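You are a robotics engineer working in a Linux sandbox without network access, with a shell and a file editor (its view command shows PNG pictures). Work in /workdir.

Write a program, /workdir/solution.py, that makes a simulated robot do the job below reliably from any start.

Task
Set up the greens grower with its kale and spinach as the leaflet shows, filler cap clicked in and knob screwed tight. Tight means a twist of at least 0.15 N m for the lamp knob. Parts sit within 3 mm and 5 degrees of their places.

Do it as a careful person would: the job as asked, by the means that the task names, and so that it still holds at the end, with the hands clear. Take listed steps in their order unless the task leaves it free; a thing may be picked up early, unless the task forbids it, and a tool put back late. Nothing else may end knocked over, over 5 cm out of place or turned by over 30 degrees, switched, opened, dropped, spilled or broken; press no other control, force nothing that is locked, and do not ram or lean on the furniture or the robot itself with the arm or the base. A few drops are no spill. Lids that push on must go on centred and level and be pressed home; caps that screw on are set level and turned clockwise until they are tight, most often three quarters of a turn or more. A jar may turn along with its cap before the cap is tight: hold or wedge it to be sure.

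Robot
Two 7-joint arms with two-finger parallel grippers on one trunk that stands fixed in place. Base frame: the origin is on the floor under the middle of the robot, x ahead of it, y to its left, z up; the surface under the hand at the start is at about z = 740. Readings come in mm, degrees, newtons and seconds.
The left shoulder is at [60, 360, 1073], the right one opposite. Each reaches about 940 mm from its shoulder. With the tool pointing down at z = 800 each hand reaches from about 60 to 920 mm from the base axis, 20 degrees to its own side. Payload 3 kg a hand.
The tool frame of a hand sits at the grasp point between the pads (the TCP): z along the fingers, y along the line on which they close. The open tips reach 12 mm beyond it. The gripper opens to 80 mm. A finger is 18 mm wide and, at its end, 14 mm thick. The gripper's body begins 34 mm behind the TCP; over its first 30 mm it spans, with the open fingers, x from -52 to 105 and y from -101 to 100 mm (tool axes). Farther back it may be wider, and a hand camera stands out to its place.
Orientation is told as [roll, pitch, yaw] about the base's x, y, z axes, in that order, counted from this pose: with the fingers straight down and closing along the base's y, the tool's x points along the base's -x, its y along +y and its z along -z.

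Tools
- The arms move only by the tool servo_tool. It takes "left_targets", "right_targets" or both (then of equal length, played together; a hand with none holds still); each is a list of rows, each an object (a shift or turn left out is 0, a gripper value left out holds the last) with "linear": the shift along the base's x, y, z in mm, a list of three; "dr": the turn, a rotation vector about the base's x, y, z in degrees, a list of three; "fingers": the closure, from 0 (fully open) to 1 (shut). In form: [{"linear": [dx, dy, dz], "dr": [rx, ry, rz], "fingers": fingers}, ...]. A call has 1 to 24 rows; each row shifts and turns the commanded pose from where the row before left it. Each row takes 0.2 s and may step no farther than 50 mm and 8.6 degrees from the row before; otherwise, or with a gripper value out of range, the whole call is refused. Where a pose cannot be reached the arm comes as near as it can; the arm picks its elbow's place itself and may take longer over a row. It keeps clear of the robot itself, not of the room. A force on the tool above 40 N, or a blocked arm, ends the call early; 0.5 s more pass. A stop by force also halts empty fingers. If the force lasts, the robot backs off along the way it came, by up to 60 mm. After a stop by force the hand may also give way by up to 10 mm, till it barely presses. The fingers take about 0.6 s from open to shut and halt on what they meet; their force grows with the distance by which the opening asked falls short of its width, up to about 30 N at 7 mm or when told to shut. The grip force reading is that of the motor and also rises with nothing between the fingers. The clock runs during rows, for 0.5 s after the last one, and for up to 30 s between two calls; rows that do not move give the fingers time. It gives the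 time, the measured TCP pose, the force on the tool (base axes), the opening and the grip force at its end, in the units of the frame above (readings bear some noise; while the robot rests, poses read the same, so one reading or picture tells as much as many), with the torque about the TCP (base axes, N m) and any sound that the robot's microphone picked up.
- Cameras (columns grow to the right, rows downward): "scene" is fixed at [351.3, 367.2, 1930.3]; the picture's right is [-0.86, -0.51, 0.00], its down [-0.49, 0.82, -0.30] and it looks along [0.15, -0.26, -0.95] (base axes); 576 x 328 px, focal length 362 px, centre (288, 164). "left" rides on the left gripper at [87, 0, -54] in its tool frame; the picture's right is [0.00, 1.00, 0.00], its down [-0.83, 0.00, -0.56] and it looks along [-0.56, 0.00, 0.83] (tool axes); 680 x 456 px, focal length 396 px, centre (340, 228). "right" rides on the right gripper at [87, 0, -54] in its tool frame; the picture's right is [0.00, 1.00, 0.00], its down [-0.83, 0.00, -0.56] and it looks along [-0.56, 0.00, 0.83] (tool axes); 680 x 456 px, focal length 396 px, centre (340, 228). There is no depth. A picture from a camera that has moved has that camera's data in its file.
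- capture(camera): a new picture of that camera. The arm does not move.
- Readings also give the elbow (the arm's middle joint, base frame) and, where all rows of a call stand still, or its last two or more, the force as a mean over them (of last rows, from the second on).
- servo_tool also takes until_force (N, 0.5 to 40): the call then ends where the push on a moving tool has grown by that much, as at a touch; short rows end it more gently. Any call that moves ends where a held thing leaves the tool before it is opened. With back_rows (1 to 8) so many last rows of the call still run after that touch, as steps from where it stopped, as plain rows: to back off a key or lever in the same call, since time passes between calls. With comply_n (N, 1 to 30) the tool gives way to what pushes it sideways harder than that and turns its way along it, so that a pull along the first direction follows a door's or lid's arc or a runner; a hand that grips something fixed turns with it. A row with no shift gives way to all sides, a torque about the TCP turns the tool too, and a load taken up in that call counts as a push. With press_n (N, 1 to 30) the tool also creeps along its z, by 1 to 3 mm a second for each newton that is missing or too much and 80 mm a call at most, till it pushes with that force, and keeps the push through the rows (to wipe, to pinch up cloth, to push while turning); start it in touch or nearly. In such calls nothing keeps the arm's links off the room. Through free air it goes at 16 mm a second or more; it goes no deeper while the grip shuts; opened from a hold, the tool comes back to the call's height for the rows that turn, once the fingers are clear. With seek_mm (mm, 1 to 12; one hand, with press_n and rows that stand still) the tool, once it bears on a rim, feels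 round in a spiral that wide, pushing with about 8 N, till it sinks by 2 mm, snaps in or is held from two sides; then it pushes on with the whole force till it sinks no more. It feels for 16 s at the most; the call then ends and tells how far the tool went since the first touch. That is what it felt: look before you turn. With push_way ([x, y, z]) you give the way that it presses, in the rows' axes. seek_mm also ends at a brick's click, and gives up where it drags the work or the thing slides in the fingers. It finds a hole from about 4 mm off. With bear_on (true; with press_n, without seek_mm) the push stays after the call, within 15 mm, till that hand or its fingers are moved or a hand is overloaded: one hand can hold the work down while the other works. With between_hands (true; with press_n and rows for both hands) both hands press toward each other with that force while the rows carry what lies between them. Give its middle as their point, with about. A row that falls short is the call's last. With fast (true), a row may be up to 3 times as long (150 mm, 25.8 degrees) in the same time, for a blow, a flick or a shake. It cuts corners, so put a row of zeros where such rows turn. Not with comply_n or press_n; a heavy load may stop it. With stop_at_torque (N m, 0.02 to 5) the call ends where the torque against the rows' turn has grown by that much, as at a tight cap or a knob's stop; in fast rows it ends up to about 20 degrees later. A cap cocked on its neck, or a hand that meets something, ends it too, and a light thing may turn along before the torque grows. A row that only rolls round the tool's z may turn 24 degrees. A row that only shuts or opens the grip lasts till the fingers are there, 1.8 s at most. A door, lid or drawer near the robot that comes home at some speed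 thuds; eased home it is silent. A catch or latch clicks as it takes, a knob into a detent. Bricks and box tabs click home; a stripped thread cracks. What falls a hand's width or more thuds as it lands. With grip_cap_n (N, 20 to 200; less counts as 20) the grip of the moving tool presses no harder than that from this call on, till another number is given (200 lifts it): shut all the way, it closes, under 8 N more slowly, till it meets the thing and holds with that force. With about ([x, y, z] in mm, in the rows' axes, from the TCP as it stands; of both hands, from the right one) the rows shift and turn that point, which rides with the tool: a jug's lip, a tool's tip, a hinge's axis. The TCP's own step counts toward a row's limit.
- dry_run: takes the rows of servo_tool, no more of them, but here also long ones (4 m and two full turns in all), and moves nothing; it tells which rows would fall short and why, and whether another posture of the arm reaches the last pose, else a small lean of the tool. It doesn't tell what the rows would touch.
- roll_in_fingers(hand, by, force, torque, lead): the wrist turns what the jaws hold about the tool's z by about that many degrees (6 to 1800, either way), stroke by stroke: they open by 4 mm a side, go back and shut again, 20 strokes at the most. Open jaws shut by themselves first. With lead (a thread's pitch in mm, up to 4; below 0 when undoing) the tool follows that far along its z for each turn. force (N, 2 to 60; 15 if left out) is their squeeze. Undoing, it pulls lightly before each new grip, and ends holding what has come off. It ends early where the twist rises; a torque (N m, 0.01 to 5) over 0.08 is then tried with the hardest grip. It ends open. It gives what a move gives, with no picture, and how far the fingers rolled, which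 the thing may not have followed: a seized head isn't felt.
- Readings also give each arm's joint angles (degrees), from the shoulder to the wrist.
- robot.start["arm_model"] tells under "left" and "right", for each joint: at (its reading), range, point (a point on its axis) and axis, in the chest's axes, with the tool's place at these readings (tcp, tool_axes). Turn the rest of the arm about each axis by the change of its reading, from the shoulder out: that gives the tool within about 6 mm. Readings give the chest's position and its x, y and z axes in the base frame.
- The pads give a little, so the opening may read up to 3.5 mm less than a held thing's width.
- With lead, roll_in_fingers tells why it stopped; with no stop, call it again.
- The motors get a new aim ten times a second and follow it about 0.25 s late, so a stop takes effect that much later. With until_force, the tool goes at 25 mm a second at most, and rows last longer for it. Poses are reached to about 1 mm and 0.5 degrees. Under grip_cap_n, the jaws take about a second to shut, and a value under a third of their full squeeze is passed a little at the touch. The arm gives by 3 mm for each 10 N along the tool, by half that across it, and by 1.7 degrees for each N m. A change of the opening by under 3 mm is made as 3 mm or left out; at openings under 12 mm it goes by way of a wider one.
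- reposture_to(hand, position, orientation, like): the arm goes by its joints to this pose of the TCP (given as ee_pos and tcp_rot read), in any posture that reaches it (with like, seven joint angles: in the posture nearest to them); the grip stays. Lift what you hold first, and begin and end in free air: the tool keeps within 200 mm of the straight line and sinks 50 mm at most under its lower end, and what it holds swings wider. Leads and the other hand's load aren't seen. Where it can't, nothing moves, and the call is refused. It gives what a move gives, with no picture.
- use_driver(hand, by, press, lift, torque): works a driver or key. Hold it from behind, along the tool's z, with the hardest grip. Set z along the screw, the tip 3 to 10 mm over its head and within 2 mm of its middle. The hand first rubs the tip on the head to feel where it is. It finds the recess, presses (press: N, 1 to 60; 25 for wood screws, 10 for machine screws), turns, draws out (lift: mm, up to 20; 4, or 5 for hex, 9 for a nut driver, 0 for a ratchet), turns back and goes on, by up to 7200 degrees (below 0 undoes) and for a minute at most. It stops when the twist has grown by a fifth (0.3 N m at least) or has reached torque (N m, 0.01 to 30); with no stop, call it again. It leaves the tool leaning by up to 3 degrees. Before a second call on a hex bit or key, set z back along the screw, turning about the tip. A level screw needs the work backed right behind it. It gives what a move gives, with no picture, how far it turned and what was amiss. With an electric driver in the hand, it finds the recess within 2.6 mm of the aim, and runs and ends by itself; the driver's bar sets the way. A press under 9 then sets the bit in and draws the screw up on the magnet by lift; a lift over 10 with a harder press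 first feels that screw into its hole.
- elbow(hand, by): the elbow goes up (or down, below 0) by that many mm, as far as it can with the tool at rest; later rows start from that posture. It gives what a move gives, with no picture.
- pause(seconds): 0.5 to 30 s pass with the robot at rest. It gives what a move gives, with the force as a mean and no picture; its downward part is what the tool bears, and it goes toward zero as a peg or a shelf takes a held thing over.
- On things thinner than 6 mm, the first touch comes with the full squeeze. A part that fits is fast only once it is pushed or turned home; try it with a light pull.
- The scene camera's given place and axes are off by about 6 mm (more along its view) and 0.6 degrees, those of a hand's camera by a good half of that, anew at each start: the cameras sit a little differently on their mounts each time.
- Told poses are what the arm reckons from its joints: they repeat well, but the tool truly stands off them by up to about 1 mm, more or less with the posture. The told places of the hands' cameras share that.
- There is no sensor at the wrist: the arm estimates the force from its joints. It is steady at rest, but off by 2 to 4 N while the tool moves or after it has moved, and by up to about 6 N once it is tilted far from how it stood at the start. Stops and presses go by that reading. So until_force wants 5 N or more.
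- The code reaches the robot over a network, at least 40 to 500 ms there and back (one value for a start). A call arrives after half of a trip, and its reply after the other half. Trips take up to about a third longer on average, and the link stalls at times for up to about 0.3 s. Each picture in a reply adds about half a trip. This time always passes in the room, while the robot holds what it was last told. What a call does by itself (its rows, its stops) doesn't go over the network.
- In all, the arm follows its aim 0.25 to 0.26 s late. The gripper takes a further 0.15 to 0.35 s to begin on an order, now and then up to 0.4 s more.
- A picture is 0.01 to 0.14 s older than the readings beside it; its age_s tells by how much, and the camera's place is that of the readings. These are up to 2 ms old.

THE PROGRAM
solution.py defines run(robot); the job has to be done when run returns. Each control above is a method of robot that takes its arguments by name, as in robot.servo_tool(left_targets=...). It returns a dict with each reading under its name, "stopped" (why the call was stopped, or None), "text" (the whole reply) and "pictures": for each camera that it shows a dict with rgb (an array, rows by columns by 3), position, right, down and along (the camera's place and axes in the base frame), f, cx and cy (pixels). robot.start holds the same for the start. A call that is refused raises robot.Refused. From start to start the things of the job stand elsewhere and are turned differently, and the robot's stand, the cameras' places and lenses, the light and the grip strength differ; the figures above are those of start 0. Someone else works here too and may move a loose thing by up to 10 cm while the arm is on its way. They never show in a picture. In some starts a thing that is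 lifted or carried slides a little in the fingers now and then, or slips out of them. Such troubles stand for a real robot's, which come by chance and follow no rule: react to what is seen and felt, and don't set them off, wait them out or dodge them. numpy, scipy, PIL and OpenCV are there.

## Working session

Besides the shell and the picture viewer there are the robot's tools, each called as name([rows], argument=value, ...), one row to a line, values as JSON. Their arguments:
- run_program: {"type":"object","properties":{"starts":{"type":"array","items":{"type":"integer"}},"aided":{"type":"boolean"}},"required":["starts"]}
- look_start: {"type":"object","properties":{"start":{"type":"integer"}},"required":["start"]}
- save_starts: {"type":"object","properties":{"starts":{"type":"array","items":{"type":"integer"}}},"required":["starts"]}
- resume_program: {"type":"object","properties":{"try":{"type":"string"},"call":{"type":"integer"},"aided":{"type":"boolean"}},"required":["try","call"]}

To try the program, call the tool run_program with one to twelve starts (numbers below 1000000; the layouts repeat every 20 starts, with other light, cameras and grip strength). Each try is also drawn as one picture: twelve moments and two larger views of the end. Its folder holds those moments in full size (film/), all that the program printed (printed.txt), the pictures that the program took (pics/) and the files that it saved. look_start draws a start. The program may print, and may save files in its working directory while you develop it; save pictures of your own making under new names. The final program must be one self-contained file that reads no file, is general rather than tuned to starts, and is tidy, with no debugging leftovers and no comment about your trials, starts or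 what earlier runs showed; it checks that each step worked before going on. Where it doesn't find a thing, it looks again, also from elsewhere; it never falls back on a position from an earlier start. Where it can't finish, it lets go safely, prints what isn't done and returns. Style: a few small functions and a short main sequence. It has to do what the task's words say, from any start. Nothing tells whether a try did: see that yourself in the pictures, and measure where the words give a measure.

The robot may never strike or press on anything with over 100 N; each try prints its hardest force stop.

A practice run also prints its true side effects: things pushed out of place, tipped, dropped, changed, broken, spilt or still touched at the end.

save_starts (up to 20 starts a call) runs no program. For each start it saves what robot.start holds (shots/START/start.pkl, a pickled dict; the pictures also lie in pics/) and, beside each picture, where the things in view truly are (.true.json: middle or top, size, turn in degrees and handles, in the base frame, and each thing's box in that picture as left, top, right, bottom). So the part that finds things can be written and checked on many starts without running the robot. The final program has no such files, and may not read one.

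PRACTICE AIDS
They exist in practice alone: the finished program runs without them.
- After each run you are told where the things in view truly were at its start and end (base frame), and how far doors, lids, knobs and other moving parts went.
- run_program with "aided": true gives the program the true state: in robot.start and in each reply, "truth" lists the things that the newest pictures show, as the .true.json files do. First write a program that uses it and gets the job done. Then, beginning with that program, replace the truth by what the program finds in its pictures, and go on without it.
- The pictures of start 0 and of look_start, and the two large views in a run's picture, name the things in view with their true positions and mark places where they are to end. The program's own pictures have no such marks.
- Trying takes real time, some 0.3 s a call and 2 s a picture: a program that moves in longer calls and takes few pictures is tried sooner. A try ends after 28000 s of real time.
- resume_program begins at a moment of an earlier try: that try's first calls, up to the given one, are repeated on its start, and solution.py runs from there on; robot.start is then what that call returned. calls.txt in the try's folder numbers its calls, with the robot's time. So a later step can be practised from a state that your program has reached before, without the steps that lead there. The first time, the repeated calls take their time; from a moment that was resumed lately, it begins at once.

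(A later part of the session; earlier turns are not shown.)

```bash
cd /workdir; cat src/1_geometry.py src/2_parts.py
```

```text
"""Assembles the greens grower as its leaflet shows.

Poses are 4x4 matrices; lengths are in mm and angles in degrees.
"""
import copy
import functools
import itertools
import re
from collections import Counter
from dataclasses import dataclass, field

import cv2
import numpy as np
from scipy.spatial import ConvexHull
from scipy.spatial.transform import Rotation

TABLE, MAT = 740.0, 748.0
UP = np.array([0.0, 0.0, 1.0])
DOWN = np.diag([-1.0, 1.0, -1.0, 1.0])     # the tool with its fingers straight down


class Mishap(Exception):
    """A step did not work out."""


class Refusal(Mishap):
    """The robot turned a call down."""


# ---------------------------------------------------------------- poses

def pose(x=0.0, y=0.0, z=0.0, roll=0.0, pitch=0.0, yaw=0.0):
    T = np.eye(4)
    T[:3, :3] = Rotation.from_euler("xyz", [roll, pitch, yaw], degrees=True).as_matrix()
    T[:3, 3] = x, y, z
    return T


def motion(step):
    """The pose of a shift and a rotation vector, six numbers in all."""
    T = np.eye(4)
    T[:3, :3] = Rotation.from_rotvec(step[3:], degrees=True).as_matrix()
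    T[:3, 3] = step[:3]
    return T


def inv(T):
    return np.linalg.inv(T)


def apply(T, points):
    return np.asarray(points, float) @ T[:3, :3].T + T[:3, 3]


def shifted(T, shift):
    T = T.copy()
    T[:3, 3] += shift
    return T


def levelled(T, z=None):
    return pose(*T[:2, 3], z or T[2, 3], yaw=heading(T[:3, 0]))


def turn_between(A, B):
    """The rotation vector, in base axes, that takes A to B."""
    return Rotation.from_matrix(B[:3, :3] @ A[:3, :3].T).as_rotvec(degrees=True)


def length(v):
    return np.linalg.norm(v, axis=-1)


def heading(v):
    return np.degrees(np.arctan2(v[1], v[0]))


def tilt_of(v):
    return np.degrees(np.arctan2(length(v[:2]), v[2]))


def tilt(T):
    return tilt_of(T[:3, 2])


# ---------------------------------------------------------------- shapes

class Solid:
    """A convex body."""

    def __init__(self, corners):
        self.corners = np.array(corners, float)
        self.middle = (self.corners.min(0) + self.corners.max(0)) / 2
        self.planes = np.unique(ConvexHull(self.corners).equations.round(5), axis=0)

    def distance(self, points):
        """How far points lie outside (at least); below zero inside."""
        return (points @ self.planes[:, :3].T + self.planes[:, 3]).max(-1)

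    def cuts(self, eye, points, grow, beyond=1.0):
        """Which lines of sight pass through the body, if it is grown by so much."""
        gap = -(self.planes[:, :3] @ eye + self.planes[:, 3] - grow)
        rate = (points - eye) @ self.planes[:, :3].T
        at = gap / np.where(abs(rate) < 1e-9, 1e-9, rate)
        enter = np.where(rate < 0, at, 0).max(1)
        return enter < np.minimum(np.where(rate >= 0, at, np.inf).min(1), beyond)

    def top(self, T, places):
        """The height of the posed body over these places on the table; 0 beside it."""
        planes = self.planes @ inv(T)
        rate = np.where(abs(planes[:, 2]) < 1e-6, 1e-6, planes[:, 2])
        at = -(places @ planes[:, :2].T + planes[:, 3]) / rate
        high = at[..., rate > 0].min(-1)
        return np.where(high >= at[..., rate < 0].max(-1), high, 0)

    def skin(self, step):
        """The corners, and points about that far apart on the surface."""
        points = grid_in(self.corners.min(0), self.corners.max(0), step)
        gaps = points @ self.planes[:, :3].T + self.planes[:, 3]
        depth = gaps.max(1, keepdims=True)
        points -= depth * self.planes[gaps.argmax(1), :3]
        return np.vstack([self.corners, points[(depth[:, 0] > -step) & (self.distance(points) < 0.01)]])


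def box(xs, ys, zs):
    return Solid(list(itertools.product(xs, ys, zs)))


def circle(r, z, x=0.0, y=0.0, sides=36):
    a = np.arange(sides) * 2 * np.pi / sides
    return np.c_[x + r * np.cos(a), y + r * np.sin(a), np.full(sides, z)]


def oblong(width, depth, z, x=0.0, y=0.0):
    return np.array([[x + a * width / 2, y + b * depth / 2, z]
                     for a, b in ((-1, -1), (1, -1), (1, 1), (-1, 1))])


def lathe(*profile):
    return Solid(np.vstack([circle(r, z) for r, z in profile]))


def grid_in(low, high, step):
    axes = [np.arange(a + (b - a) % step / 2, b + 1e-6, step) for a, b in zip(low, high)]
    return np.stack(np.meshgrid(*axes, indexing="ij"), -1).reshape(-1, len(axes))


BRIGHT, DARK, ANY = np.array([[0.5, 0.5, 0.7], [-0.58, -0.58, -0.58], [0, 0, 0]])


@dataclass(eq=False)
class Shape:
    """What a kind of part looks like, in its own frame, with z up as it is to stand."""
    name: str
    colour: str
    solids: list
    tones: list = ()                             # how the first solids' outlines stand out in RGB
    marks: list = field(default_factory=list)    # (level loop, tone of its inside)
    turns: int = 0                               # its symmetry about z; 0 if it is round
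    leans: tuple = (0,)                          # the tilts at which it is laid out
    rough: float = 0.4                           # how far it may differ from its solids
    bulk: list = None                            # the bodies that show its colour

    def __post_init__(self):
        self.bulk = self.bulk or self.solids
        self.corners = np.vstack([s.corners for s in self.solids])
        low, high = self.corners.min(0), self.corners.max(0)
        self.middle, self.size = (low + high) / 2, length(high - low)
        self.skin = np.vstack([s.skin(5) for s in self.solids] + [self.solids[0].corners.mean(0)])
        self.probes = np.vstack([0.8 * s.skin(self.size / 15) + 0.2 * s.corners.mean(0) for s in self.bulk])

    def distance(self, points):
        return np.min([s.distance(points) for s in self.solids], axis=0)


def ring(outer, inner, z):
    """A flat ring as a chain of small bodies."""
    rims = np.stack([circle(r, z + dz, sides=12) for r in (outer + .5, inner) for dz in (-3, 3)], 1)
    return [Solid(np.vstack([a, b])) for a, b in zip(rims, np.roll(rims, 1, 0))]


BASKET_HOLES = [(x, 18) for x in (-90, -30, 30, 90)]
GAUGE_HOLE, FILLER_HOLE = (-80, -33), (80, -33)
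HOLES = [(17.1, xy) for xy in BASKET_HOLES] + [(5.4, GAUGE_HOLE), (12.7, FILLER_HOLE)]
PUMP_FRAME, SOCKET = (0, -25), (0, 78)

TANK = Shape(
    "tank", "white", turns=1,
    solids=[box((-130, 130), (-60, 60), (0, 7)), box((-16, 16), (60, 94), (0, 62))]
    + [box((-130, 130), (56 * s, 60 * s), (0, 70)) for s in (-1, 1)]
    + [box((126 * s, 130 * s), (-60, 60), (0, 70)) for s in (-1, 1)],
    bulk=[box((-130, 130), (-60, 60), (50, 70)), box((-16, 16), (60, 94), (50, 62))],
    marks=[(oblong(260, 120, 70), BRIGHT), (oblong(252, 112, 70), -BRIGHT),
           (oblong(16.8, 16.8, 62, *SOCKET), DARK), (oblong(32, 32, 62, *SOCKET), BRIGHT)])
DECK = Shape(
    "deck", "green", turns=1, tones=[(-0.6, 0.75, -0.25)],
    solids=[box((-130, 130), (-60, 60), (-5, 0)), box((-125, 125), (-55, 55), (-12, -5)),
            box((-25, 25), (-40, -28), (0, 22))],
    bulk=[box((-130, 130), (-60, 60), (-5, 0))],
    marks=[(oblong(260, 120, 0), (-0.55, 0.83, 0))] + [(circle(r, 0, *xy), ANY) for r, xy in HOLES])
LAMP = Shape(
    "lamp", "white", turns=1, tones=[ANY] * 3,
    solids=[box((-15, 15), (-15, 15), (0, 24)), box((-12, 12), (-36, -15), (0, 12)),
            box((-110, 110), (-90, -36), (1, 11))],
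    marks=[(oblong(11.9, 11.9, 24), DARK)])
POST = Shape(
    "post", "white", turns=4, leans=(90,), tones=[ANY] * 3,
    solids=[box((-8, 8), (-8, 8), (0, 170)), box((-5.5, 5.5), (-5.5, 5.5), (170, 193)),
            lathe((3, 193), (3, 205))])
NOZZLE = lathe((4.2, 34), (4.2, 46))
PUMP = Shape(
    "pump", "blue", turns=2, tones=[(-0.8, -0.6, 0.1), DARK], bulk=[box((-22, 22), (-17, 17), (0, 34))],
    marks=[(circle(4.2, 46), DARK)],
    solids=[Solid([(a * x, b * y, z) for a in (-1, 1) for b in (-1, 1) for x, y, z in (
        (21.5, 14.8, 2), (19.7, 16.6, 2), (19.7, 14.8, 0), (21.5, 14.8, 32), (19.7, 16.6, 32), (19.7, 14.8, 34))]),
        NOZZLE])
BASKET = Shape(
    "basket", "dark", leans=(0, 78), tones=[DARK] * 3,
    solids=[lathe((12, 0), (13.1, 2), (16.4, 40)), lathe((21.8, 40), (21.8, 43)), lathe((17.8, 43), (17.8, 52))])
LEAVES = lathe((9, 54), (13, 60), (11, 65))
PLUG = Shape(
    "plug", "dark", leans=(0, 86), tones=[DARK], bulk=[lathe((9.3, 0), (12.2, 44))],
    solids=[lathe((9.3, 0), (12.6, 50)), LEAVES])
DOME = Shape(
    "dome", "ring", tones=[ANY], solids=[lathe((21.9, 0), (21.9, 29.8), (19, 36.1))],
    bulk=ring(22, 18.85, 3), marks=[(circle(22, 3), BRIGHT), (circle(18.85, 3), -BRIGHT)])
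GAUGE = Shape(
    "gauge", "red", leans=(0, 86), tones=[(0.4, -0.7, -0.6), (0.1, -0.3, 0.95)], bulk=[lathe((9, 56), (9, 72))],
    solids=[lathe((8.3, 56), (8.8, 56.5), (8.8, 71.5), (8.3, 72)), lathe((3.5, 0), (5, 3), (5, 56))],
    marks=[(circle(5, z + 0.7 * side), side * BRIGHT) for z in (17.4, 29.4, 41.4) for side in (-1, 1)])
CAP = Shape(
    "filler cap", "yellow", tones=[(0.5, 0.3, -0.8)] * 2,
    solids=[lathe((16.9, 7.3), (16.9, 18.8), (16, 19.7)), lathe((10, 0), (11.8, 7.3))])
KNOB = Shape("knob", "dark", tones=[DARK], solids=[lathe((14.5, 0), (14.5, 19.5))], rough=0.8)
# The cap's plug and the knob's hole, seen from below: they tell one end from the other.
UNDERSIDES = {shape: Shape("underside", shape.colour, [lathe((r, -1), (r, 0))], marks=[(circle(r, 0), tone)])
              for shape, r, tone in ((CAP, 11, ANY), (KNOB, 3.3, DARK))}


@dataclass(eq=False)
class Thing:
    shape: Shape
    pose: np.ndarray
    support: float = 0.0     # the share of its edges that the pictures bore out
    edges: int = 0           # how many points of its edges were in view
    greenness: float = 0.0   # of a plug's leaves: above zero for spinach, below for kale
    seat: object = None      # where it is fitted

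    @property
    def middle(self):
        return apply(self.pose, self.shape.middle)

    @property
    def bottom(self):
        return apply(self.pose, self.shape.corners)[:, 2].min()

    @property
    def top(self):
        return apply(self.pose, self.shape.corners)[:, 2].max()

    @property
    def lying(self):
        return tilt(self.pose) > 45


def bodies_of(things):
    return [(thing.pose, solid) for thing in things for solid in thing.shape.solids]
```

```bash
cd /workdir; cat src/3_vision.py
```

```text
# ---------------------------------------------------------------- pictures

WOOD = np.array([190.0, 165.0, 130.0])


def fingers(gap):
    """The two fingers in the tool frame."""
    tip = ((9, 0, 12), (9, 14, 12), (10, 0, -8), (10, 16, -8))
    shank = ((10, 2, -8), (10, 16, -8), (14, 14, -34), (14, 42, -34))
    return [Solid([(a * x, side * (gap / 2 + y), z) for a in (-1, 1) for x, y, z in part])
            for side in (-1, 1) for part in (tip, shank)]


def camera_pose(picture):
    axes = np.array([picture["right"], picture["down"], picture["along"]], float).T
    return motion([*picture["position"], *Rotation.from_matrix(axes).as_rotvec(degrees=True)])


def wood_in(rgb):
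    """A list with the table's colour in the picture; it is empty if little of the table shows."""
    r, g, b = some = rgb[::4, ::4].reshape(-1, 3).T
    wood = (r > g) & (g > 1.12 * b) & (r > 100)
    return [np.median(some[:, wood], axis=1)] if wood.mean() > 0.05 else []


class View:
    """A picture of a hand's camera.

    All views of a camera share its correction, mount, and the colours of the table that it saw, woods.
    """

    def __init__(self, picture, mount, woods, tool, gap):
        self.rgb, self.told = picture["rgb"].astype(np.float32), camera_pose(picture)
        self.f, self.centre = picture["f"], np.array([picture["cx"], picture["cy"]]) - 0.5
        self.mount, self.woods, self.colours = mount, woods, {}
        woods += wood_in(self.rgb)
        self.screens = [(tool, finger) for finger in fingers(gap)]
        self.clear = self.beside(self.screens, 22)

    @property
    def camera(self):
        return self.told @ motion(self.mount)

    def project(self, points):
        local = apply(inv(self.camera), points)
        return local[..., :2] / np.maximum(local[..., 2:], 1) * self.f + self.centre

    def frames(self, pixels, margin=4):
        return ((pixels > margin) & (pixels < np.array(self.rgb.shape[1::-1]) - 1 - margin)).all(-1)

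    def shows(self, point):
        pixel = self.project(point)
        return self.frames(pixel, 20) and self.clear[int(pixel[1]), int(pixel[0])] > 0

    def sample(self, image, pixels, kind=cv2.INTER_LINEAR):
        pixels = pixels.astype(np.float32)
        return cv2.remap(image, pixels[..., 0], pixels[..., 1], kind, borderMode=cv2.BORDER_REPLICATE)

    def beside(self, bodies, margin):
        """1 where the picture shows none of the posed bodies."""
        covered = np.zeros(self.rgb.shape[:2], np.uint8)
        for T, body in bodies:
            outline = self.project(apply(T, body.corners)).astype(np.int32)
            cv2.fillConvexPoly(covered, cv2.convexHull(outline), 1)
        return 1 - cv2.dilate(covered, np.ones((2 * margin + 1,) * 2, np.uint8)).astype(np.float32)

    def without(self, things):
        """The view with these things blotted out."""
        view = copy.copy(self)
        view.clear = self.clear * self.beside(bodies_of(things), 2)
        return view

    def colour(self, name):
        """How much each pixel has that colour, from 0 to 1."""
        if not self.colours:
            self.colours.update(classify(self.rgb, np.median(self.woods or [WOOD], axis=0)))
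        return self.colours[name]


def ramp(value, zero, one):
    return np.clip((value - zero) / (one - zero), 0, 1)


def classify(rgb, usual_wood):
    """Maps of the parts' colours, with the wooden table as the reference for light and cast."""
    gain = WOOD / usual_wood * usual_wood[1] / (wood_in(rgb) or [usual_wood])[0][1]
    r, g, b = cv2.split(np.log(cv2.GaussianBlur(rgb, (0, 0), 0.7) * gain.astype(np.float32) + 8))
    warm, cool, light = r - g, b - g, np.maximum(np.maximum(r, g), b) - np.log(198.0).item()
    disc = cv2.getStructuringElement(cv2.MORPH_ELLIPSE, (9, 9))
    return {
        "white": ramp(b - r, -0.26, -0.16) * ramp(b - r, 0.3, 0.18) * ramp(abs(warm + cool), 0.3, 0.2)
        * ramp(light, -0.9, -0.7),
        "wood": ramp(b - r, -0.2, -0.28) * ramp(cool, -0.5, -0.4) * ramp(abs(warm - 0.15), 0.15, 0.1)
        * ramp(light, -0.5, -0.35),
        "mat": ramp(b - r, 0.15, 0.25) * ramp(b - r, 0.75, 0.62),
        "green": ramp(warm, -0.05, -0.15) * ramp(cool, -0.05, -0.15),
        "leaf": ramp(warm, -0.05, -0.15) * ramp(cool, -0.28, -0.42),
        "purple": ramp(warm, 0.15, 0.3) * ramp(cool, 0.05, 0.2),
        "blue": ramp(b - r + np.clip(light + 0.3, 0, 0.25), 0.6, 0.8),
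        "yellow": ramp(cool, -0.55, -0.8) * ramp(warm, -0.1, 0.0),
        "red": ramp(warm, 0.6, 0.85) * ramp(b - r, -0.45, -0.65),
        "soil": ramp(warm, 0.08, 0.18) * ramp(light, -2.1, -1.8),
        "dark": ramp(light, -0.52, -0.75) * ramp(b - r, 0.27, 0.14),
        "ring": ramp(cv2.morphologyEx(b, cv2.MORPH_TOPHAT, disc), 0.04, 0.14) * ramp(light, -0.7, -0.4)
        * ramp(b - r, -0.3, -0.2),
    }


# ---------------------------------------------------------------- measuring a part by its edges

def spread(loop, view):
    """Points along a closed loop, a few pixels apart, and their outward normals in the picture."""
    pixels = view.project(loop)
    sides = np.roll(pixels, -1, 0) - pixels
    ends = np.cumsum(length(sides))
    count = int(np.clip(ends[-1] / 3, 8, 120))
    at = (np.arange(count) + 0.5) * ends[-1] / count
    side = np.searchsorted(ends, at)
    left = ((ends[side] - at) / length(sides[side]))[:, None]
    sense = np.sign(cv2.contourArea(pixels.astype(np.float32), True))
    normals = sides[side, ::-1] * [sense, -sense] / length(sides[side])[:, None]
    return loop[side] * left + np.roll(loop, -1, 0)[side] * (1 - left), normals


def visible_edges(thing, view, others):
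    """The thing's edges that nothing hides: points, normals in the picture and tones."""
    shape, eye = thing.shape, view.camera[:3, 3]
    own_eye, own = apply(inv(thing.pose), eye), inv(thing.pose)
    loops = [(apply(thing.pose, loop), tone, None) for loop, tone in shape.marks
             if (abs(own_eye[2]) > length(own_eye) / 5 if shape is DOME else own_eye[2] > loop[0, 2])]
    for solid, tone in zip(shape.solids, shape.tones):
        corners = apply(thing.pose, solid.corners)
        hull = cv2.convexHull(view.project(corners).astype(np.float32), returnPoints=False)
        loops.append((corners[hull[:, 0]], tone, solid))
    found = [np.zeros((0, 8))]
    for loop, tone, source in loops:
        points, normals = spread(loop, view)
        keep = view.frames(view.project(points))
        for solid in shape.solids if shape is not DOME else ():
            if solid is not source:
                grow, beyond = (-0.3, 1.0) if source is None else (0.7, np.inf)
                keep &= ~solid.cuts(own_eye, apply(own, points), grow, beyond)
        found.append(np.c_[points, normals, np.tile(tone, (len(points), 1))][keep])
    found = np.vstack(found)
    found = found[in_sight(found[:, :3], thing, view, others)]
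    return found[:, :3], found[:, 3:5], found[:, 5:]


def hidden(points, eye, bodies, grow=0.5):
    """Which of the points the posed bodies hide from the eye."""
    points = np.atleast_2d(points)
    cuts = [body.cuts(apply(inv(T), eye), apply(inv(T), points), grow) for T, body in bodies]
    return np.any([np.zeros(len(points))] + cuts, axis=0)


def in_sight(points, thing, view, others):
    """Which points of the thing neither the hands nor the other things hide."""
    eye = view.camera[:3, 3]
    way = (thing.middle - eye) / length(thing.middle - eye)
    in_line = [o for o in others if o is not thing and o.shape is not DOME
               and length(np.cross(o.middle - eye, way)) < (thing.shape.size + o.shape.size) / 2]
    return ~(hidden(points, eye, view.screens, 2.5) | hidden(points, eye, bodies_of(in_line)))


def edge_offsets(view, pixels, normals, tones, reach):
    """How many pixels farther out each edge really lies; NaN where there is none."""
    steps = np.arange(-reach - 1.5, reach + 1.6, 0.5)
    line = pixels[:, None] + normals[:, None] * steps[:, None]
    across = (normals[:, ::-1] * [1, -1])[:, None]
    profile = sum(view.sample(view.rgb, line + k * across, cv2.INTER_CUBIC) for k in (-1, 0, 1)) / 3
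    change = profile[:, :-2] - profile[:, 2:]
    fall = np.where(tones.any(1)[:, None], (change * tones[:, None]).sum(-1), length(change) / 2)
    before, here, after, steps = fall[:, :-2], fall[:, 1:-1], fall[:, 2:], steps[2:-2]
    merit = np.where((here >= before) & (here > after) & (here > 6), here, 0) * np.exp(-(steps / reach) ** 2)
    best = np.arange(len(merit)), merit.argmax(1)
    bend = np.minimum(before[best] - 2 * here[best] + after[best], -1e-6)
    return np.where(merit[best] > 0, steps[best[1]] + (before[best] - after[best]) / bend / 4, np.nan)


def edge_equations(thing, view, others, reach):
    """The edges' offsets and how they change with a motion of the thing and of the camera."""
    points, normals, tones = visible_edges(thing, view, others)
    if not len(points):
        return np.zeros(0), np.zeros((0, 6)), np.zeros((0, 6))
    offsets = edge_offsets(view, view.project(points), normals, tones, reach)
    camera = view.camera
    local = apply(inv(camera), points)
    slope = np.c_[normals, -(normals * local[:, :2]).sum(1) / local[:, 2]] * view.f / local[:, 2:]
    world = slope @ camera[:3, :3].T
    return (offsets, np.c_[world, np.radians(np.cross(points - thing.middle, world))],
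            -np.c_[slope, np.radians(np.cross(local, slope))])


def robust_step(offsets, slopes, weights, drift, doubt, scale):
    """The least-squares step that heeds the prior and passes over stray edges."""
    good = ~np.isnan(offsets)
    offsets, slopes, step = offsets[good], slopes[good], np.zeros(len(doubt))
    for _ in range(5):
        weighted = slopes.T * weights[good] / (1 + ((offsets - slopes @ step) / scale) ** 2)
        step = np.linalg.solve(weighted @ slopes + np.diag(doubt ** -2), weighted @ offsets - drift / doubt ** 2)
    return step


def support(matched, slopes):
    """The share of the edges that were matched; less if those across one of the thing's axes were not."""
    share = matched.sum() / max(len(matched), 15)
    across = (slopes / length(slopes)[:, None]) ** 2
    return min(share, 0.25 + ((matched @ across + 2 * share) / (across.sum(0) + 2)).min())


def fit(things, views, doubt, others=(), reaches=(6, 4, 2.5, 2), axes=np.eye(3), calibrate=False):
    """Moves the things till their edges lie on those in the pictures.

    doubt is how far each may be off along and about the given axes. With calibrate, the
    camera's mount is corrected as well.
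    """
    count = len(things)
    doubt = np.r_[np.tile(np.array(doubt, float), count), ([5] * 3 + [0.5] * 3) * calibrate]
    drift = np.r_[np.zeros(6 * count), views[0].mount if calibrate else []]
    frame = np.kron(np.eye(2), axes)
    for reach in reaches:
        offsets, slopes, owner = [], [], []
        for (i, thing), view in itertools.product(enumerate(things), views):
            off, by_thing, by_camera = edge_equations(thing, view, others, reach)
            rows = np.zeros((len(off), 6 * count + 6))
            rows[:, 6 * i:6 * i + 6], rows[:, -6:] = by_thing @ frame, by_camera
            offsets.append(off), slopes.append(rows[:, :len(doubt)]), owner.append(np.full(len(off), i))
        weights = np.concatenate([np.full(len(off), 12 / (len(off) + 20)) for off in offsets])
        offsets, slopes, owner = np.concatenate(offsets), np.vstack(slopes), np.concatenate(owner)
        step = robust_step(offsets, slopes, weights, drift, doubt, reach / 3)
        drift += step
        for i, thing in enumerate(things):
            middle, mine = thing.middle, owner == i
            by_shift = slopes[mine, 6 * i:6 * i + 3] @ axes.T @ thing.pose[:3, :3]
            allowed = np.maximum(1.2, thing.shape.rough * length(by_shift))
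            thing.pose = shifted(motion(frame @ step[6 * i:6 * i + 6]) @ shifted(thing.pose, -middle), middle)
            thing.edges = mine.sum()
            thing.support = support(abs(offsets - slopes @ step)[mine] < allowed, by_shift)
        if calibrate:
            views[0].mount += step[-6:]


# ---------------------------------------------------------------- finding parts on the table

CELL = 3.0
LEVELS = TABLE + np.arange(3, 90, 6)
FALLEN_LEANS = (0, 25, 50, 78, 90, 115, 145, 180)


def from_above(view, colour, low, cells, z, cell=CELL):
    """Where a patch of the level z shows that colour, and where it is in view at all."""
    lens = np.array([[view.f, 0, view.centre[0]], [0, view.f, view.centre[1]], [0, 0, 1]])
    plane = np.array([[0, cell, low[0]], [cell, 0, low[1]], [0, 0, z], [0, 0, 1]])
    warp = lens @ inv(view.camera)[:3] @ plane
    return np.array([cv2.warpPerspective(image, warp, (int(cells[1]), int(cells[0])),
                                         flags=cv2.INTER_LINEAR | cv2.WARP_INVERSE_MAP)
                     for image in (view.colour(colour).astype(np.float32) * view.clear, view.clear)])


def colour_level(views, colour, low, cells, z, cell=CELL):
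    """The share of the views that show the colour, over a patch of the level z."""
    votes, seen = sum(from_above(view, colour, low, cells, z, cell) for view in views)
    return votes / (seen + 0.6)


def resting(shape, lean, under, floor):
    """The shape with its middle over the origin, leaning towards its own heading under."""
    T = pose(pitch=lean) @ pose(yaw=-under)
    T = shifted(T, -apply(T, shape.middle))
    return shifted(T, UP * (floor - apply(T, shape.corners)[:, 2].min()))


def resting_poses(shape, fallen):
    """The ways in which the shape may lie; a fallen one lies any way up."""
    for lean in FALLEN_LEANS if fallen and shape.size < 150 else shape.leans:
        span = 360 if lean % 180 else 360 / (shape.turns or 360)
        for under in (0, 90) if shape is PUMP and lean % 180 else (0,):
            for yaw in np.arange(0, span, 4 if shape.size > 150 else 15):
                yield pose(yaw=yaw) @ resting(shape, lean, under, (TABLE + MAT) / 2)


def stencil(shape, T, radius):
    """Cells in the posed shape and cells just beside it, as (level, x, y)."""
    heights = apply(T, np.vstack([s.corners for s in shape.bulk]))[:, 2]
    levels = np.flatnonzero((LEVELS >= heights.min()) & (LEVELS <= heights.max()))
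    cells = np.random.default_rng(0).integers([levels[0], -radius, -radius],
                                              [levels[-1] + 1, radius + 1, radius + 1], (8000, 3))
    points = apply(inv(T), np.c_[cells[:, 1:] * CELL, LEVELS[cells[:, 0]]])
    distance = np.min([s.distance(points) for s in shape.bulk], axis=0)
    return [chosen[:120] + [0, radius, radius]
            for chosen in (cells[distance <= 0], cells[(distance > 4) & (distance < 9)])]


@functools.cache
def stencils(shape, radius, fallen):
    return [(T, stencil(shape, T, radius)) for T in resting_poses(shape, fallen)]


def guesses(shape, views, zone, tries, fallen):
    """Rough poses at which the shape's colour fills it and stops at its sides.

    tries is the number of spots to be tried, and of poses at each.
    """
    radius = int(shape.size / 2 / CELL) + 3
    low, rise = np.array(zone[0], float), zone[2]
    nx, ny = size = ((zone[1] - low) / CELL).astype(int)
    volume = [colour_level(views, shape.colour, low - radius * CELL, size + 2 * radius, z + rise)
              for z in LEVELS]
    peaks = []
    for T, both in stencils(shape, radius, fallen):
        inside, beside = (sum(volume[k][i:i + nx, j:j + ny] for k, i, j in cells) / max(len(cells), 1)
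                          for cells in both)
        score = inside - 0.7 * beside
        for i, j in np.argwhere((score > 0.2) & (score == cv2.dilate(score, np.ones((9, 9))))):
            peaks.append((score[i, j], shifted(T, [*low + CELL * np.array([i, j]), rise])))
    spots = []
    for _, T in sorted(peaks, key=lambda peak: -peak[0])[:3000]:
        new = Thing(shape, T)
        spot = next((spot for spot in spots if length(new.middle - spot[0].middle) < shape.size / 3), None)
        if spot is None and len(spots) < tries[0]:
            spots.append([new])
        elif spot and len(spot) < tries[1] and all(difference(new, old) > 35 for old in spot):
            spot.append(new)
    return sum(spots, [])


def difference(a, b):
    """The angle between two things of one shape."""
    return length(turn_between(a.pose, b.pose)) if a.shape.turns else tilt(inv(a.pose) @ b.pose)


def colour_share(thing, views, colour=None, points=None, others=()):
    """How much of the thing, or of the given points on it, shows that colour."""
    if points is None:
        points = thing.shape.probes if thing.shape is not DOME else circle(20.4, 3)
    points, shown, seen = apply(thing.pose, points), 0.0, 0.0
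    for view in views:
        pixels = view.project(points)[None]
        clear = view.sample(view.clear, pixels) * view.frames(pixels) * in_sight(points, thing, view, others)
        shown += (view.sample(view.colour(colour or thing.shape.colour), pixels) * clear).sum()
        seen += clear.sum()
    return shown / max(seen, len(points) * min(len(views), 6) / 4)


def overlap(a, b):
    """How deep a reaches into b."""
    if length(a.middle - b.middle) > (a.shape.size + b.shape.size) / 2:
        return -np.inf
    return -b.shape.distance(apply(inv(b.pose) @ a.pose, a.shape.skin)).min()


def centre(thing, views, others):
    """Finds where along its length a long thing fits best."""
    along = np.eye(3)[np.ptp(thing.shape.corners, axis=0).argmax()]
    tries = [Thing(thing.shape, thing.pose @ pose(*along * by)) for by in (0, -12, 12, -24, 24)]
    for one in tries:
        fit([one], views, (6, 6, 2, 0.3, 0.3, 3), others, reaches=(8, 6, 4, 3, 2))
    thing.pose = max(tries, key=lambda one: one.support).pose


def settle(thing, views, others, askew):
    """Measures a loose thing again, upright on the table or a mat if that is how it seems to stand."""
    if tilt(thing.pose) < askew and thing.bottom < MAT + 10:
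        floor = min((TABLE, MAT), key=lambda z: abs(z - thing.bottom))
        thing.pose = pose(*thing.middle[:2], yaw=heading(thing.pose[:3, 0])) @ pose(*-thing.shape.middle)
        thing.pose[2, 3] += floor - thing.bottom
        fit([thing], views, (3, 3, 0.5, 0.05, 0.05, 3), others, reaches=(3, 2))
    else:
        fit([thing], views, (3, 3, 2, 3, 3, 3), others, reaches=(3, 2))


def merit(thing, views, others=()):
    return thing.support * colour_share(thing, views, others=others)


def greenness(plug, views):
    leaves = grid_in((-10, -10, 54), (10, 10, 64), 3)
    return colour_share(plug, views, "leaf", leaves) - colour_share(plug, views, "purple", leaves)


def clash(a, b):
    """Whether two things would reach into each other; the deck has holes, so it doesn't count."""
    return DECK not in (a.shape, b.shape) and max(overlap(a, b), overlap(b, a)) > 4


def right_way_round(thing, views):
    """Of the poses in which the thing's main body looks the same, the one that its small features bear out."""
    def evidence(T):
        if thing.shape is PUMP:
            return colour_share(Thing(PUMP, T), views, "dark", NOZZLE.corners * [0.6, 0.6, 0.5] + UP * 22)
        mark = Thing(UNDERSIDES[thing.shape], T @ pose(roll=180))
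        facing = [v for v in views if tilt_of(apply(inv(mark.pose), v.camera[:3, 3])) < 65 and v.shows(mark.middle)]
        if facing:
            fit([mark], facing, (0.7, 0.7, 0.7, 0.1, 0.1, 0.1), reaches=(4, 3, 2))
        return mark.support if facing else 0.3

    z = thing.shape.solids[0].middle[2]
    rolls = {PUMP: (90, 180, 270), CAP: (180,), KNOB: (180,)}.get(thing.shape)
    if not rolls:
        return thing.pose
    return max([thing.pose] + [thing.pose @ pose(z=z, roll=roll) @ pose(z=-z) for roll in rolls], key=evidence)


def candidates(shape, views, zone, known, tries, fallen):
    """Fitted guesses at where a thing of that shape lies in the zone, each with its rating."""
    large = shape.size > 150
    views = [view.without([t for t in known if t.shape.colour == shape.colour and not large]) for view in views]
    for guess in guesses(shape, views, zone, tries, fallen) if views else ():
        for wobble in (0.3 if large else 1, 15 if fallen else 8)[:1 + (fallen or not large)]:
            thing = Thing(shape, guess.pose)
            fit([thing], views, (8, 8, 4, wobble, wobble, max(10, wobble)), known,
                reaches=(16, 12, 8, 6, 4, 3, 2) if large else (8, 6, 4, 3, 2))
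            thing.greenness = greenness(thing, views) if shape is PLUG else 0
            leafless = max(0, 0.25 - abs(thing.greenness)) * (shape is PLUG)
            yield merit(thing, views, known) - 0.04 * (wobble > 1) - leafless, thing


def best_of(rated, wanted, views, known, least):
    """The best candidates that don't get in each other's way, as many of each shape as are wanted."""
    found = []
    for rating, thing in sorted(rated, key=lambda pair: -pair[0]):
        room = sum(t.shape is thing.shape for t in found) < wanted[thing.shape]
        if rating > least and room and not any(clash(thing, t) for t in [*found, *known]):
            found.append(thing)
    for thing in found:
        if thing.shape.size > 150:
            centre(thing, views, [t for t in [*found, *known] if t is not thing])
        settle(thing, views, [*found, *known], 2.5 if thing.shape.size > 150 else 8)
    return found


def find(wanted, views, zone, known=(), least=0.3):
    """The things that lie in the zone as they are laid out; wanted gives the number of each shape.

    A zone is two corners on the table and how high above it the things may lie.
    """
    rated = [pair for shape, count in wanted.items()
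             for pair in candidates(shape, views, zone, known, (3 * count + 3, 2 * len(shape.leans)), False)]
    return best_of(rated, wanted, views, known, least)


def find_fallen(scene, wanted, views, zones, tries, least):
    """The things that lie any way up in the zones, and neither float nor sink into the table."""
    rated, top = [], cv2.dilate(scene.obstacles(), disc(4))
    ground = cv2.erode(scene.floor(), disc(10))
    for shape, zone in itertools.product(wanted, zones):
        for rating, thing in candidates(shape, views, zone, scene.things, tries, True):
            skin = apply(thing.pose, shape.skin)
            sunk, afloat = (ground[cells(skin)] - skin[:, 2]).max(), (skin[:, 2] - top[cells(skin)]).min()
            rated.append((rating - 0.03 * max(0, sunk - 1.5) - 0.01 * max(0, afloat - 4), thing))
    found = best_of(rated, wanted, views, scene.things, least)
    for thing in found:
        thing.pose = right_way_round(thing, views)
    return found


def zone_around(point, reach, rise=0):
    return point[:2] - reach, point[:2] + reach, rise
```

```bash
cd /workdir; cat src/4_scene.py src/5_hand.py
```

```text
# ---------------------------------------------------------------- what is where

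MAP_LOW, MAP_CELLS, MAP_CELL = np.array([100.0, -800.0]), np.array([500, 850]), 2.0
MAP = MAP_LOW + MAP_CELL * np.moveaxis(np.indices(MAP_CELLS), 0, -1)


def disc(radius):
    return cv2.getStructuringElement(cv2.MORPH_ELLIPSE, (int(radius / MAP_CELL) * 2 + 1,) * 2)


def cells(points):
    """The map's cells under these points."""
    index = np.clip(np.round((points[..., :2] - MAP_LOW) / MAP_CELL).astype(int), 0, MAP_CELLS - 1)
    return index[..., 0], index[..., 1]


def heights(things):
    """A map of the tops of these things."""
    top = np.zeros(MAP_CELLS, np.float32)
    for thing in things:
        for solid in thing.shape.solids:
            patch = tuple(slice(c.min(), c.max() + 1) for c in cells(apply(thing.pose, solid.corners)))
            top[patch] = np.maximum(top[patch], solid.top(thing.pose, MAP[patch]))
    return top


def tidy(mask, fill, keep):
    """The mask with small gaps filled and small patches left out."""
    mask = cv2.morphologyEx(mask.astype(np.uint8), cv2.MORPH_CLOSE, disc(fill))
    return cv2.morphologyEx(mask, cv2.MORPH_OPEN, disc(keep)) > 0


def room_in(mask):
    """How far each cell of the mask is from its border."""
    return MAP_CELL * cv2.distanceTransform(mask.astype(np.uint8), cv2.DIST_L2, 5)


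class Scene:
    def __init__(self):
        self.loose, self.grower = [], []
        self.wood, self.mat, self.white, self.leaflet = np.zeros((4, *MAP_CELLS), bool)
        self.ground = np.full(MAP_CELLS, TABLE, np.float32)
        self.highest = TABLE + 90     # up to where something may stand

    @property
    def things(self):
        return self.loose + self.grower

    @property
    def top(self):
        return max([self.highest] + [t.top for t in self.things])

    def fitted(self, shape):
        return next((t for t in self.grower if t.shape is shape), None)

    @property
    def base(self):
        """The part by which the grower is best seen."""
        return self.fitted(DECK) or self.fitted(TANK)

    def chart(self, views):
        """Adds to the maps of the table, the mats and the leaflet, which leans away from the robot."""
        def shown(colour, z):
            return np.max([from_above(v, colour, MAP_LOW, MAP_CELLS, z, MAP_CELL)[0] for v in views], 0) > 0.6

        self.wood |= tidy(shown("wood", TABLE) | (heights(self.things) > 0), 16, 4)
        self.mat |= tidy(shown("mat", MAT), 30, 20)
        self.white |= shown("white", TABLE)
        taken = cv2.dilate(heights(self.things), disc(12)) > 0
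        self.leaflet = tidy(self.white & ~self.wood & ~self.mat & ~taken, 6, 30)
        slope = TABLE + np.minimum(300, 30 + 4 * MAP_CELL * np.cumsum(self.leaflet, axis=0))
        self.ground = np.select([self.leaflet, self.mat], [slope, MAT], TABLE).astype(np.float32)

    def on_table(self, zone):
        low, high = np.percentile(MAP[self.wood | self.mat], (0.5, 99.5), axis=0)
        return np.maximum(zone[0], low), np.minimum(zone[1], high), zone[2]

    def floor(self):
        """The height below which no part can lie: the ground, and the fitted deck but for its holes."""
        deck = self.fitted(DECK)
        if not deck:
            return self.ground
        holes = [length(MAP - apply(deck.pose, [*xy, 0])[:2]) < r for r, xy in HOLES]
        return np.maximum(self.ground, heights([deck]) * ~np.any(holes, axis=0))

    def obstacles(self, but=()):
        return np.maximum(self.ground, heights([t for t in self.things if t not in but]))

    def bare(self, but=()):
        """Where the table itself is free."""
        return self.wood & (self.obstacles(but) <= TABLE)

    def strike_off(self, thing):
        (self.loose if thing in self.loose else self.grower).remove(thing)

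    def shift_grower(self, change):
        for thing in self.grower:
            thing.pose = change @ thing.pose


# ---------------------------------------------------------------- the arms

HAND_BODY = [
    Solid([(a * x, b * 102, z) for a in (-1, 1) for b in (-1, 1) for x, z in ((24, -32), (33, -48), (33, -105))]),
    box((-54, -30), (-18, 18), (-80, -36)), box((72, 107), (-17, 17), (-77, -34)),
    box((30, 80), (-9, 9), (-92, -53)), lathe((50, -105), (90, -120), (90, -160), (60, -260))]
HAND_SKIN = np.vstack([solid.skin(step) for solid, step in zip(HAND_BODY, (10, 10, 8, 10, 18))])
LENS, SIGHT = np.array([[87, 0, -54], [-0.56, 0, 0.83]])
MARGINS, CROWDING = (0, 2, 4, 8), np.array([150, 40, 15])


def spins(axes, degrees):
    """Rotation matrices about one axis, for many angles."""
    return Rotation.from_rotvec(np.outer(degrees, axes), degrees=True).as_matrix()


class Hand:
    def __init__(self, robot, side, scene):
        self.robot, self.side, self.scene, self.reply = robot, side, scene, robot.start
        self.sign = 1 if side == "left" else -1
        self.model = {k: np.array(v, float) for k, v in robot.start["arm_model"][side].items()}
        self.chest = np.array(robot.start["chest position"], float)
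        self.shoulder = self.chest + self.model["point"][0]
        self.mount, self.woods = np.zeros(6), []
        self.rigs = []           # the camera's pose in the tool frame, as told at each picture
        self.pose = self.aim = self.read_pose()
        self.other = None        # the other hand
        self.load = None         # the thing in the fingers, posed in the tool frame
        self.width = 0           # of what the fingers are to hold
        self.source = None       # where the load was taken from
        self.heard = ""
        self.refused = []        # goals to which the arm found no way

    def reading(self, name):
        return np.array(self.reply[f"{self.side}_{name}"], float)

    def read_pose(self):
        return pose(*self.reading("ee_pos"), *self.reading("tcp_rot")) @ DOWN

    @property
    def gap(self):
        return float(self.reading("finger_gap"))

    def call(self, control, **arguments):
        """Uses one of the robot's controls; returns why it stopped, if it did."""
        try:
            self.reply = control(**arguments)
        except self.robot.Refused as refusal:
            raise Refusal(f"the robot refused: {refusal}") from None
        self.pose = self.read_pose()
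        self.heard += self.reply["text"].partition("heard")[2]
        if self.load and (self.gap < self.width - 5 or "left the tool" in str(self.reply["stopped"])):
            name, self.load, self.aim = self.load.shape.name, None, self.pose
            raise Mishap(f"the {name} slipped out")
        return self.reply["stopped"]

    def forward(self, joints):
        """The tool's places, axes and Jacobians for many sets of joint angles."""
        m = self.model
        R, t = np.tile(np.eye(3), (len(joints), 1, 1)), np.tile(self.chest, (len(joints), 1))
        points, axes = [], []
        for axis, point, angles in zip(m["axis"], m["point"], (joints - m["at"]).T):
            points.append(R @ point + t), axes.append(R @ axis)
            R = R @ spins(axis, angles)
            t = points[-1] - R @ point
        tip, points, axes = R @ m["tcp"] + t, np.stack(points, 1), np.stack(axes, 1)
        jacobian = np.concatenate([np.cross(axes, tip[:, None] - points) / 300, axes], 2)
        return tip, R @ m["tool_axes"].T, jacobian.transpose(0, 2, 1)

    def admits(self, poses):
        """Which tool poses keep the wrist off the robot's body, and are like none that was refused."""
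        wrists = poses[:, :3, 3] - 250 * poses[:, :3, 2]
        fine = (length(wrists - self.shoulder * [1, -1, 1]) > 230) & (length(wrists[:, :2]) > 200)
        for T in self.refused:
            fine &= abs((poses - T) / [0.25, 0.25, 0.25, 40]).max((1, 2)) > 1
        return fine

    def postures(self, poses):
        """Elbow-up joint angles for each pose, and how awkward they are (inf if out of reach)."""
        goals = np.repeat(np.array(poses), 3, axis=0)
        low, high = self.model["range"].T + [[8], [-8]]
        joints = np.tile([0.0, 15, 0, 120, 0, 60, 0], (len(goals), 1))
        joints[:, 0] = -self.sign * heading((goals[:, :3, 3] - self.shoulder).T)
        joints[:, 6] = np.tile([-150, -45, 60], len(poses))
        for _ in range(40):
            tip, R, J = self.forward(joints)
            error = np.c_[(goals[:, :3, 3] - tip) / 300,
                          Rotation.from_matrix(goals[:, :3, :3] @ R.transpose(0, 2, 1)).as_rotvec()]
            relax = (-np.radians(joints) * [0, 0, 0.4, 0, 0.05, 0, 0])[..., None]
            Jt = J.transpose(0, 2, 1)
            step = relax + Jt @ np.linalg.solve(J @ Jt + 1e-4 * np.eye(6), error[..., None] - J @ relax)
            step = np.degrees(step[..., 0])
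            joints = np.clip(joints + step / np.maximum(1, abs(step).max(1, keepdims=True) / 25), low, high)
        cramped = np.maximum(0, 25 - np.minimum(joints - low, high - joints)).sum(1)
        cost = abs(joints) @ [0, 0, 1, 0, 0.2, 0, 0.1] + 2 * cramped
        cost = np.where((length(error) < 3e-3) & self.admits(goals), cost, np.inf).reshape(-1, 3)
        return joints.reshape(-1, 3, 7)[np.arange(len(cost)), cost.argmin(1)], cost.min(1)

    def cruising_height(self, tool, load=None):
        """The height at which the hand and its load pass over all the parts."""
        points = np.vstack([HAND_SKIN, [0, 0, 30]] + ([apply(load.pose, load.shape.corners)] if load else []))
        return self.scene.top + 60 - (points @ tool[2, :3]).min()

    def costs(self, poses, gap, but=(), load=None):
        """How ill each tool pose suits: inf if it is out of reach or the hand would touch something."""
        top = self.scene.obstacles(but) + 1
        skin = np.vstack([HAND_SKIN] + [finger.skin(4) for finger in fingers(gap)])
        points = np.array([apply(T, skin) for T in poses])
        under = cells(points)
        tight = np.array([(points[..., 2] < cv2.dilate(top, disc(m))[under]).any(1) for m in MARGINS])
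        cost = np.where(tight[0], np.inf, CROWDING @ tight[1:])
        free = np.flatnonzero(~tight[0])
        if len(free):
            low = [poses[i] for i in free]
            high = [shifted(T, UP * max(60, self.cruising_height(T, load) - T[2, 3])) for T in low]
            cost[free] += self.postures(low + high)[1].reshape(2, -1).max(0)
        return cost

    def swing(self, goal):
        """Goes through free air by the joints."""
        joints, cost = self.postures([goal])
        if np.isinf(cost[0]):
            raise Mishap("a pose is out of reach")
        angles = Rotation.from_matrix((goal @ DOWN)[:3, :3]).as_euler("xyz", degrees=True)
        try:
            stopped = self.call(self.robot.reposture_to, hand=self.side, position=goal[:3, 3].tolist(),
                                orientation=angles.tolist(), like=joints[0].tolist())
        except Refusal:
            self.refused.append(goal)
            raise
        self.aim = self.pose if stopped else goal
        if stopped:
            raise Mishap(stopped)

    def servo(self, rows, **options):
        return self.call(self.robot.servo_tool, **{f"{self.side}_targets": rows}, **options)

    def move(self, goal, step=40, **options):
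        """Goes straight to the goal; returns why it stopped short, if it did."""
        shift, turn = goal[:3, 3] - self.aim[:3, 3], turn_between(self.aim, goal)
        count = int(max(length(shift) / step, length(turn) / 8)) + 1
        row = {"linear": (shift / count).tolist(), "dr": (turn / count).tolist()}
        for done in range(0, count, 24):
            stopped = self.servo([row] * min(24, count - done), **options)
            if stopped:
                self.aim = self.pose
                return stopped
        self.aim = goal
        return None

    def go(self, goal, step=40, **options):
        stopped = self.move(goal, step, **options)
        if stopped:
            raise Mishap(stopped)

    def lift(self, by, step=40):
        self.go(shifted(self.aim, UP * by), step)

    def cruise(self, goal):
        """Up above everything and across till it is over the goal."""
        here, there = (self.cruising_height(T, self.load) for T in (self.aim, goal))
        if self.aim[2, 3] < here - 2:
            self.lift(here - self.aim[2, 3])
        self.swing(shifted(goal, UP * max(0, there - goal[2, 3])))

    def park(self):
        goal = pose(380, 540 * self.sign, 1060) @ DOWN
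        if length((self.aim - goal)[:3, 3]) > 20:
            self.cruise(goal)

    def travel(self, goal):
        """Goes to above the goal, once the other hand, if it is idle, is out of the way."""
        if not self.other.load:
            self.other.park()
        self.cruise(goal)

    def open(self, gap):
        self.load = None
        self.servo([{"fingers": float(np.clip(1 - gap / 80, 0, 1))}])

    def shut(self, force=200):
        self.servo([{"fingers": 1.0}, {}], grip_cap_n=force)

    def press(self, force, seconds=0.6, **options):
        """Pushes straight down with that force."""
        self.servo([{}] * int(seconds / 0.2 + 0.5), press_n=force, push_way=[0, 0, -1], **options)
        self.aim = self.pose

    def look(self):
        """Takes a picture; its place gives the tool's pose with less noise than the readings do."""
        picture = self.robot.capture(camera=self.side)["pictures"][self.side]
        self.rigs.append(inv(self.read_pose()) @ camera_pose(picture))
        self.pose = camera_pose(picture) @ inv(np.mean(self.rigs, axis=0))
        return View(picture, self.mount, self.woods, self.pose, self.gap)

    def eyeing(self, point, distance, yaw, pitch):
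        """The tool pose, above everything, at which its camera looks at the point from at least that far."""
        tool = pose(pitch=pitch, yaw=yaw) @ DOWN
        lens, sight = apply(tool, [LENS, SIGHT])
        distance = max(distance, (point[2] - lens[2] - self.cruising_height(tool)) / sight[2])
        return shifted(tool, point - lens - distance * sight)
```

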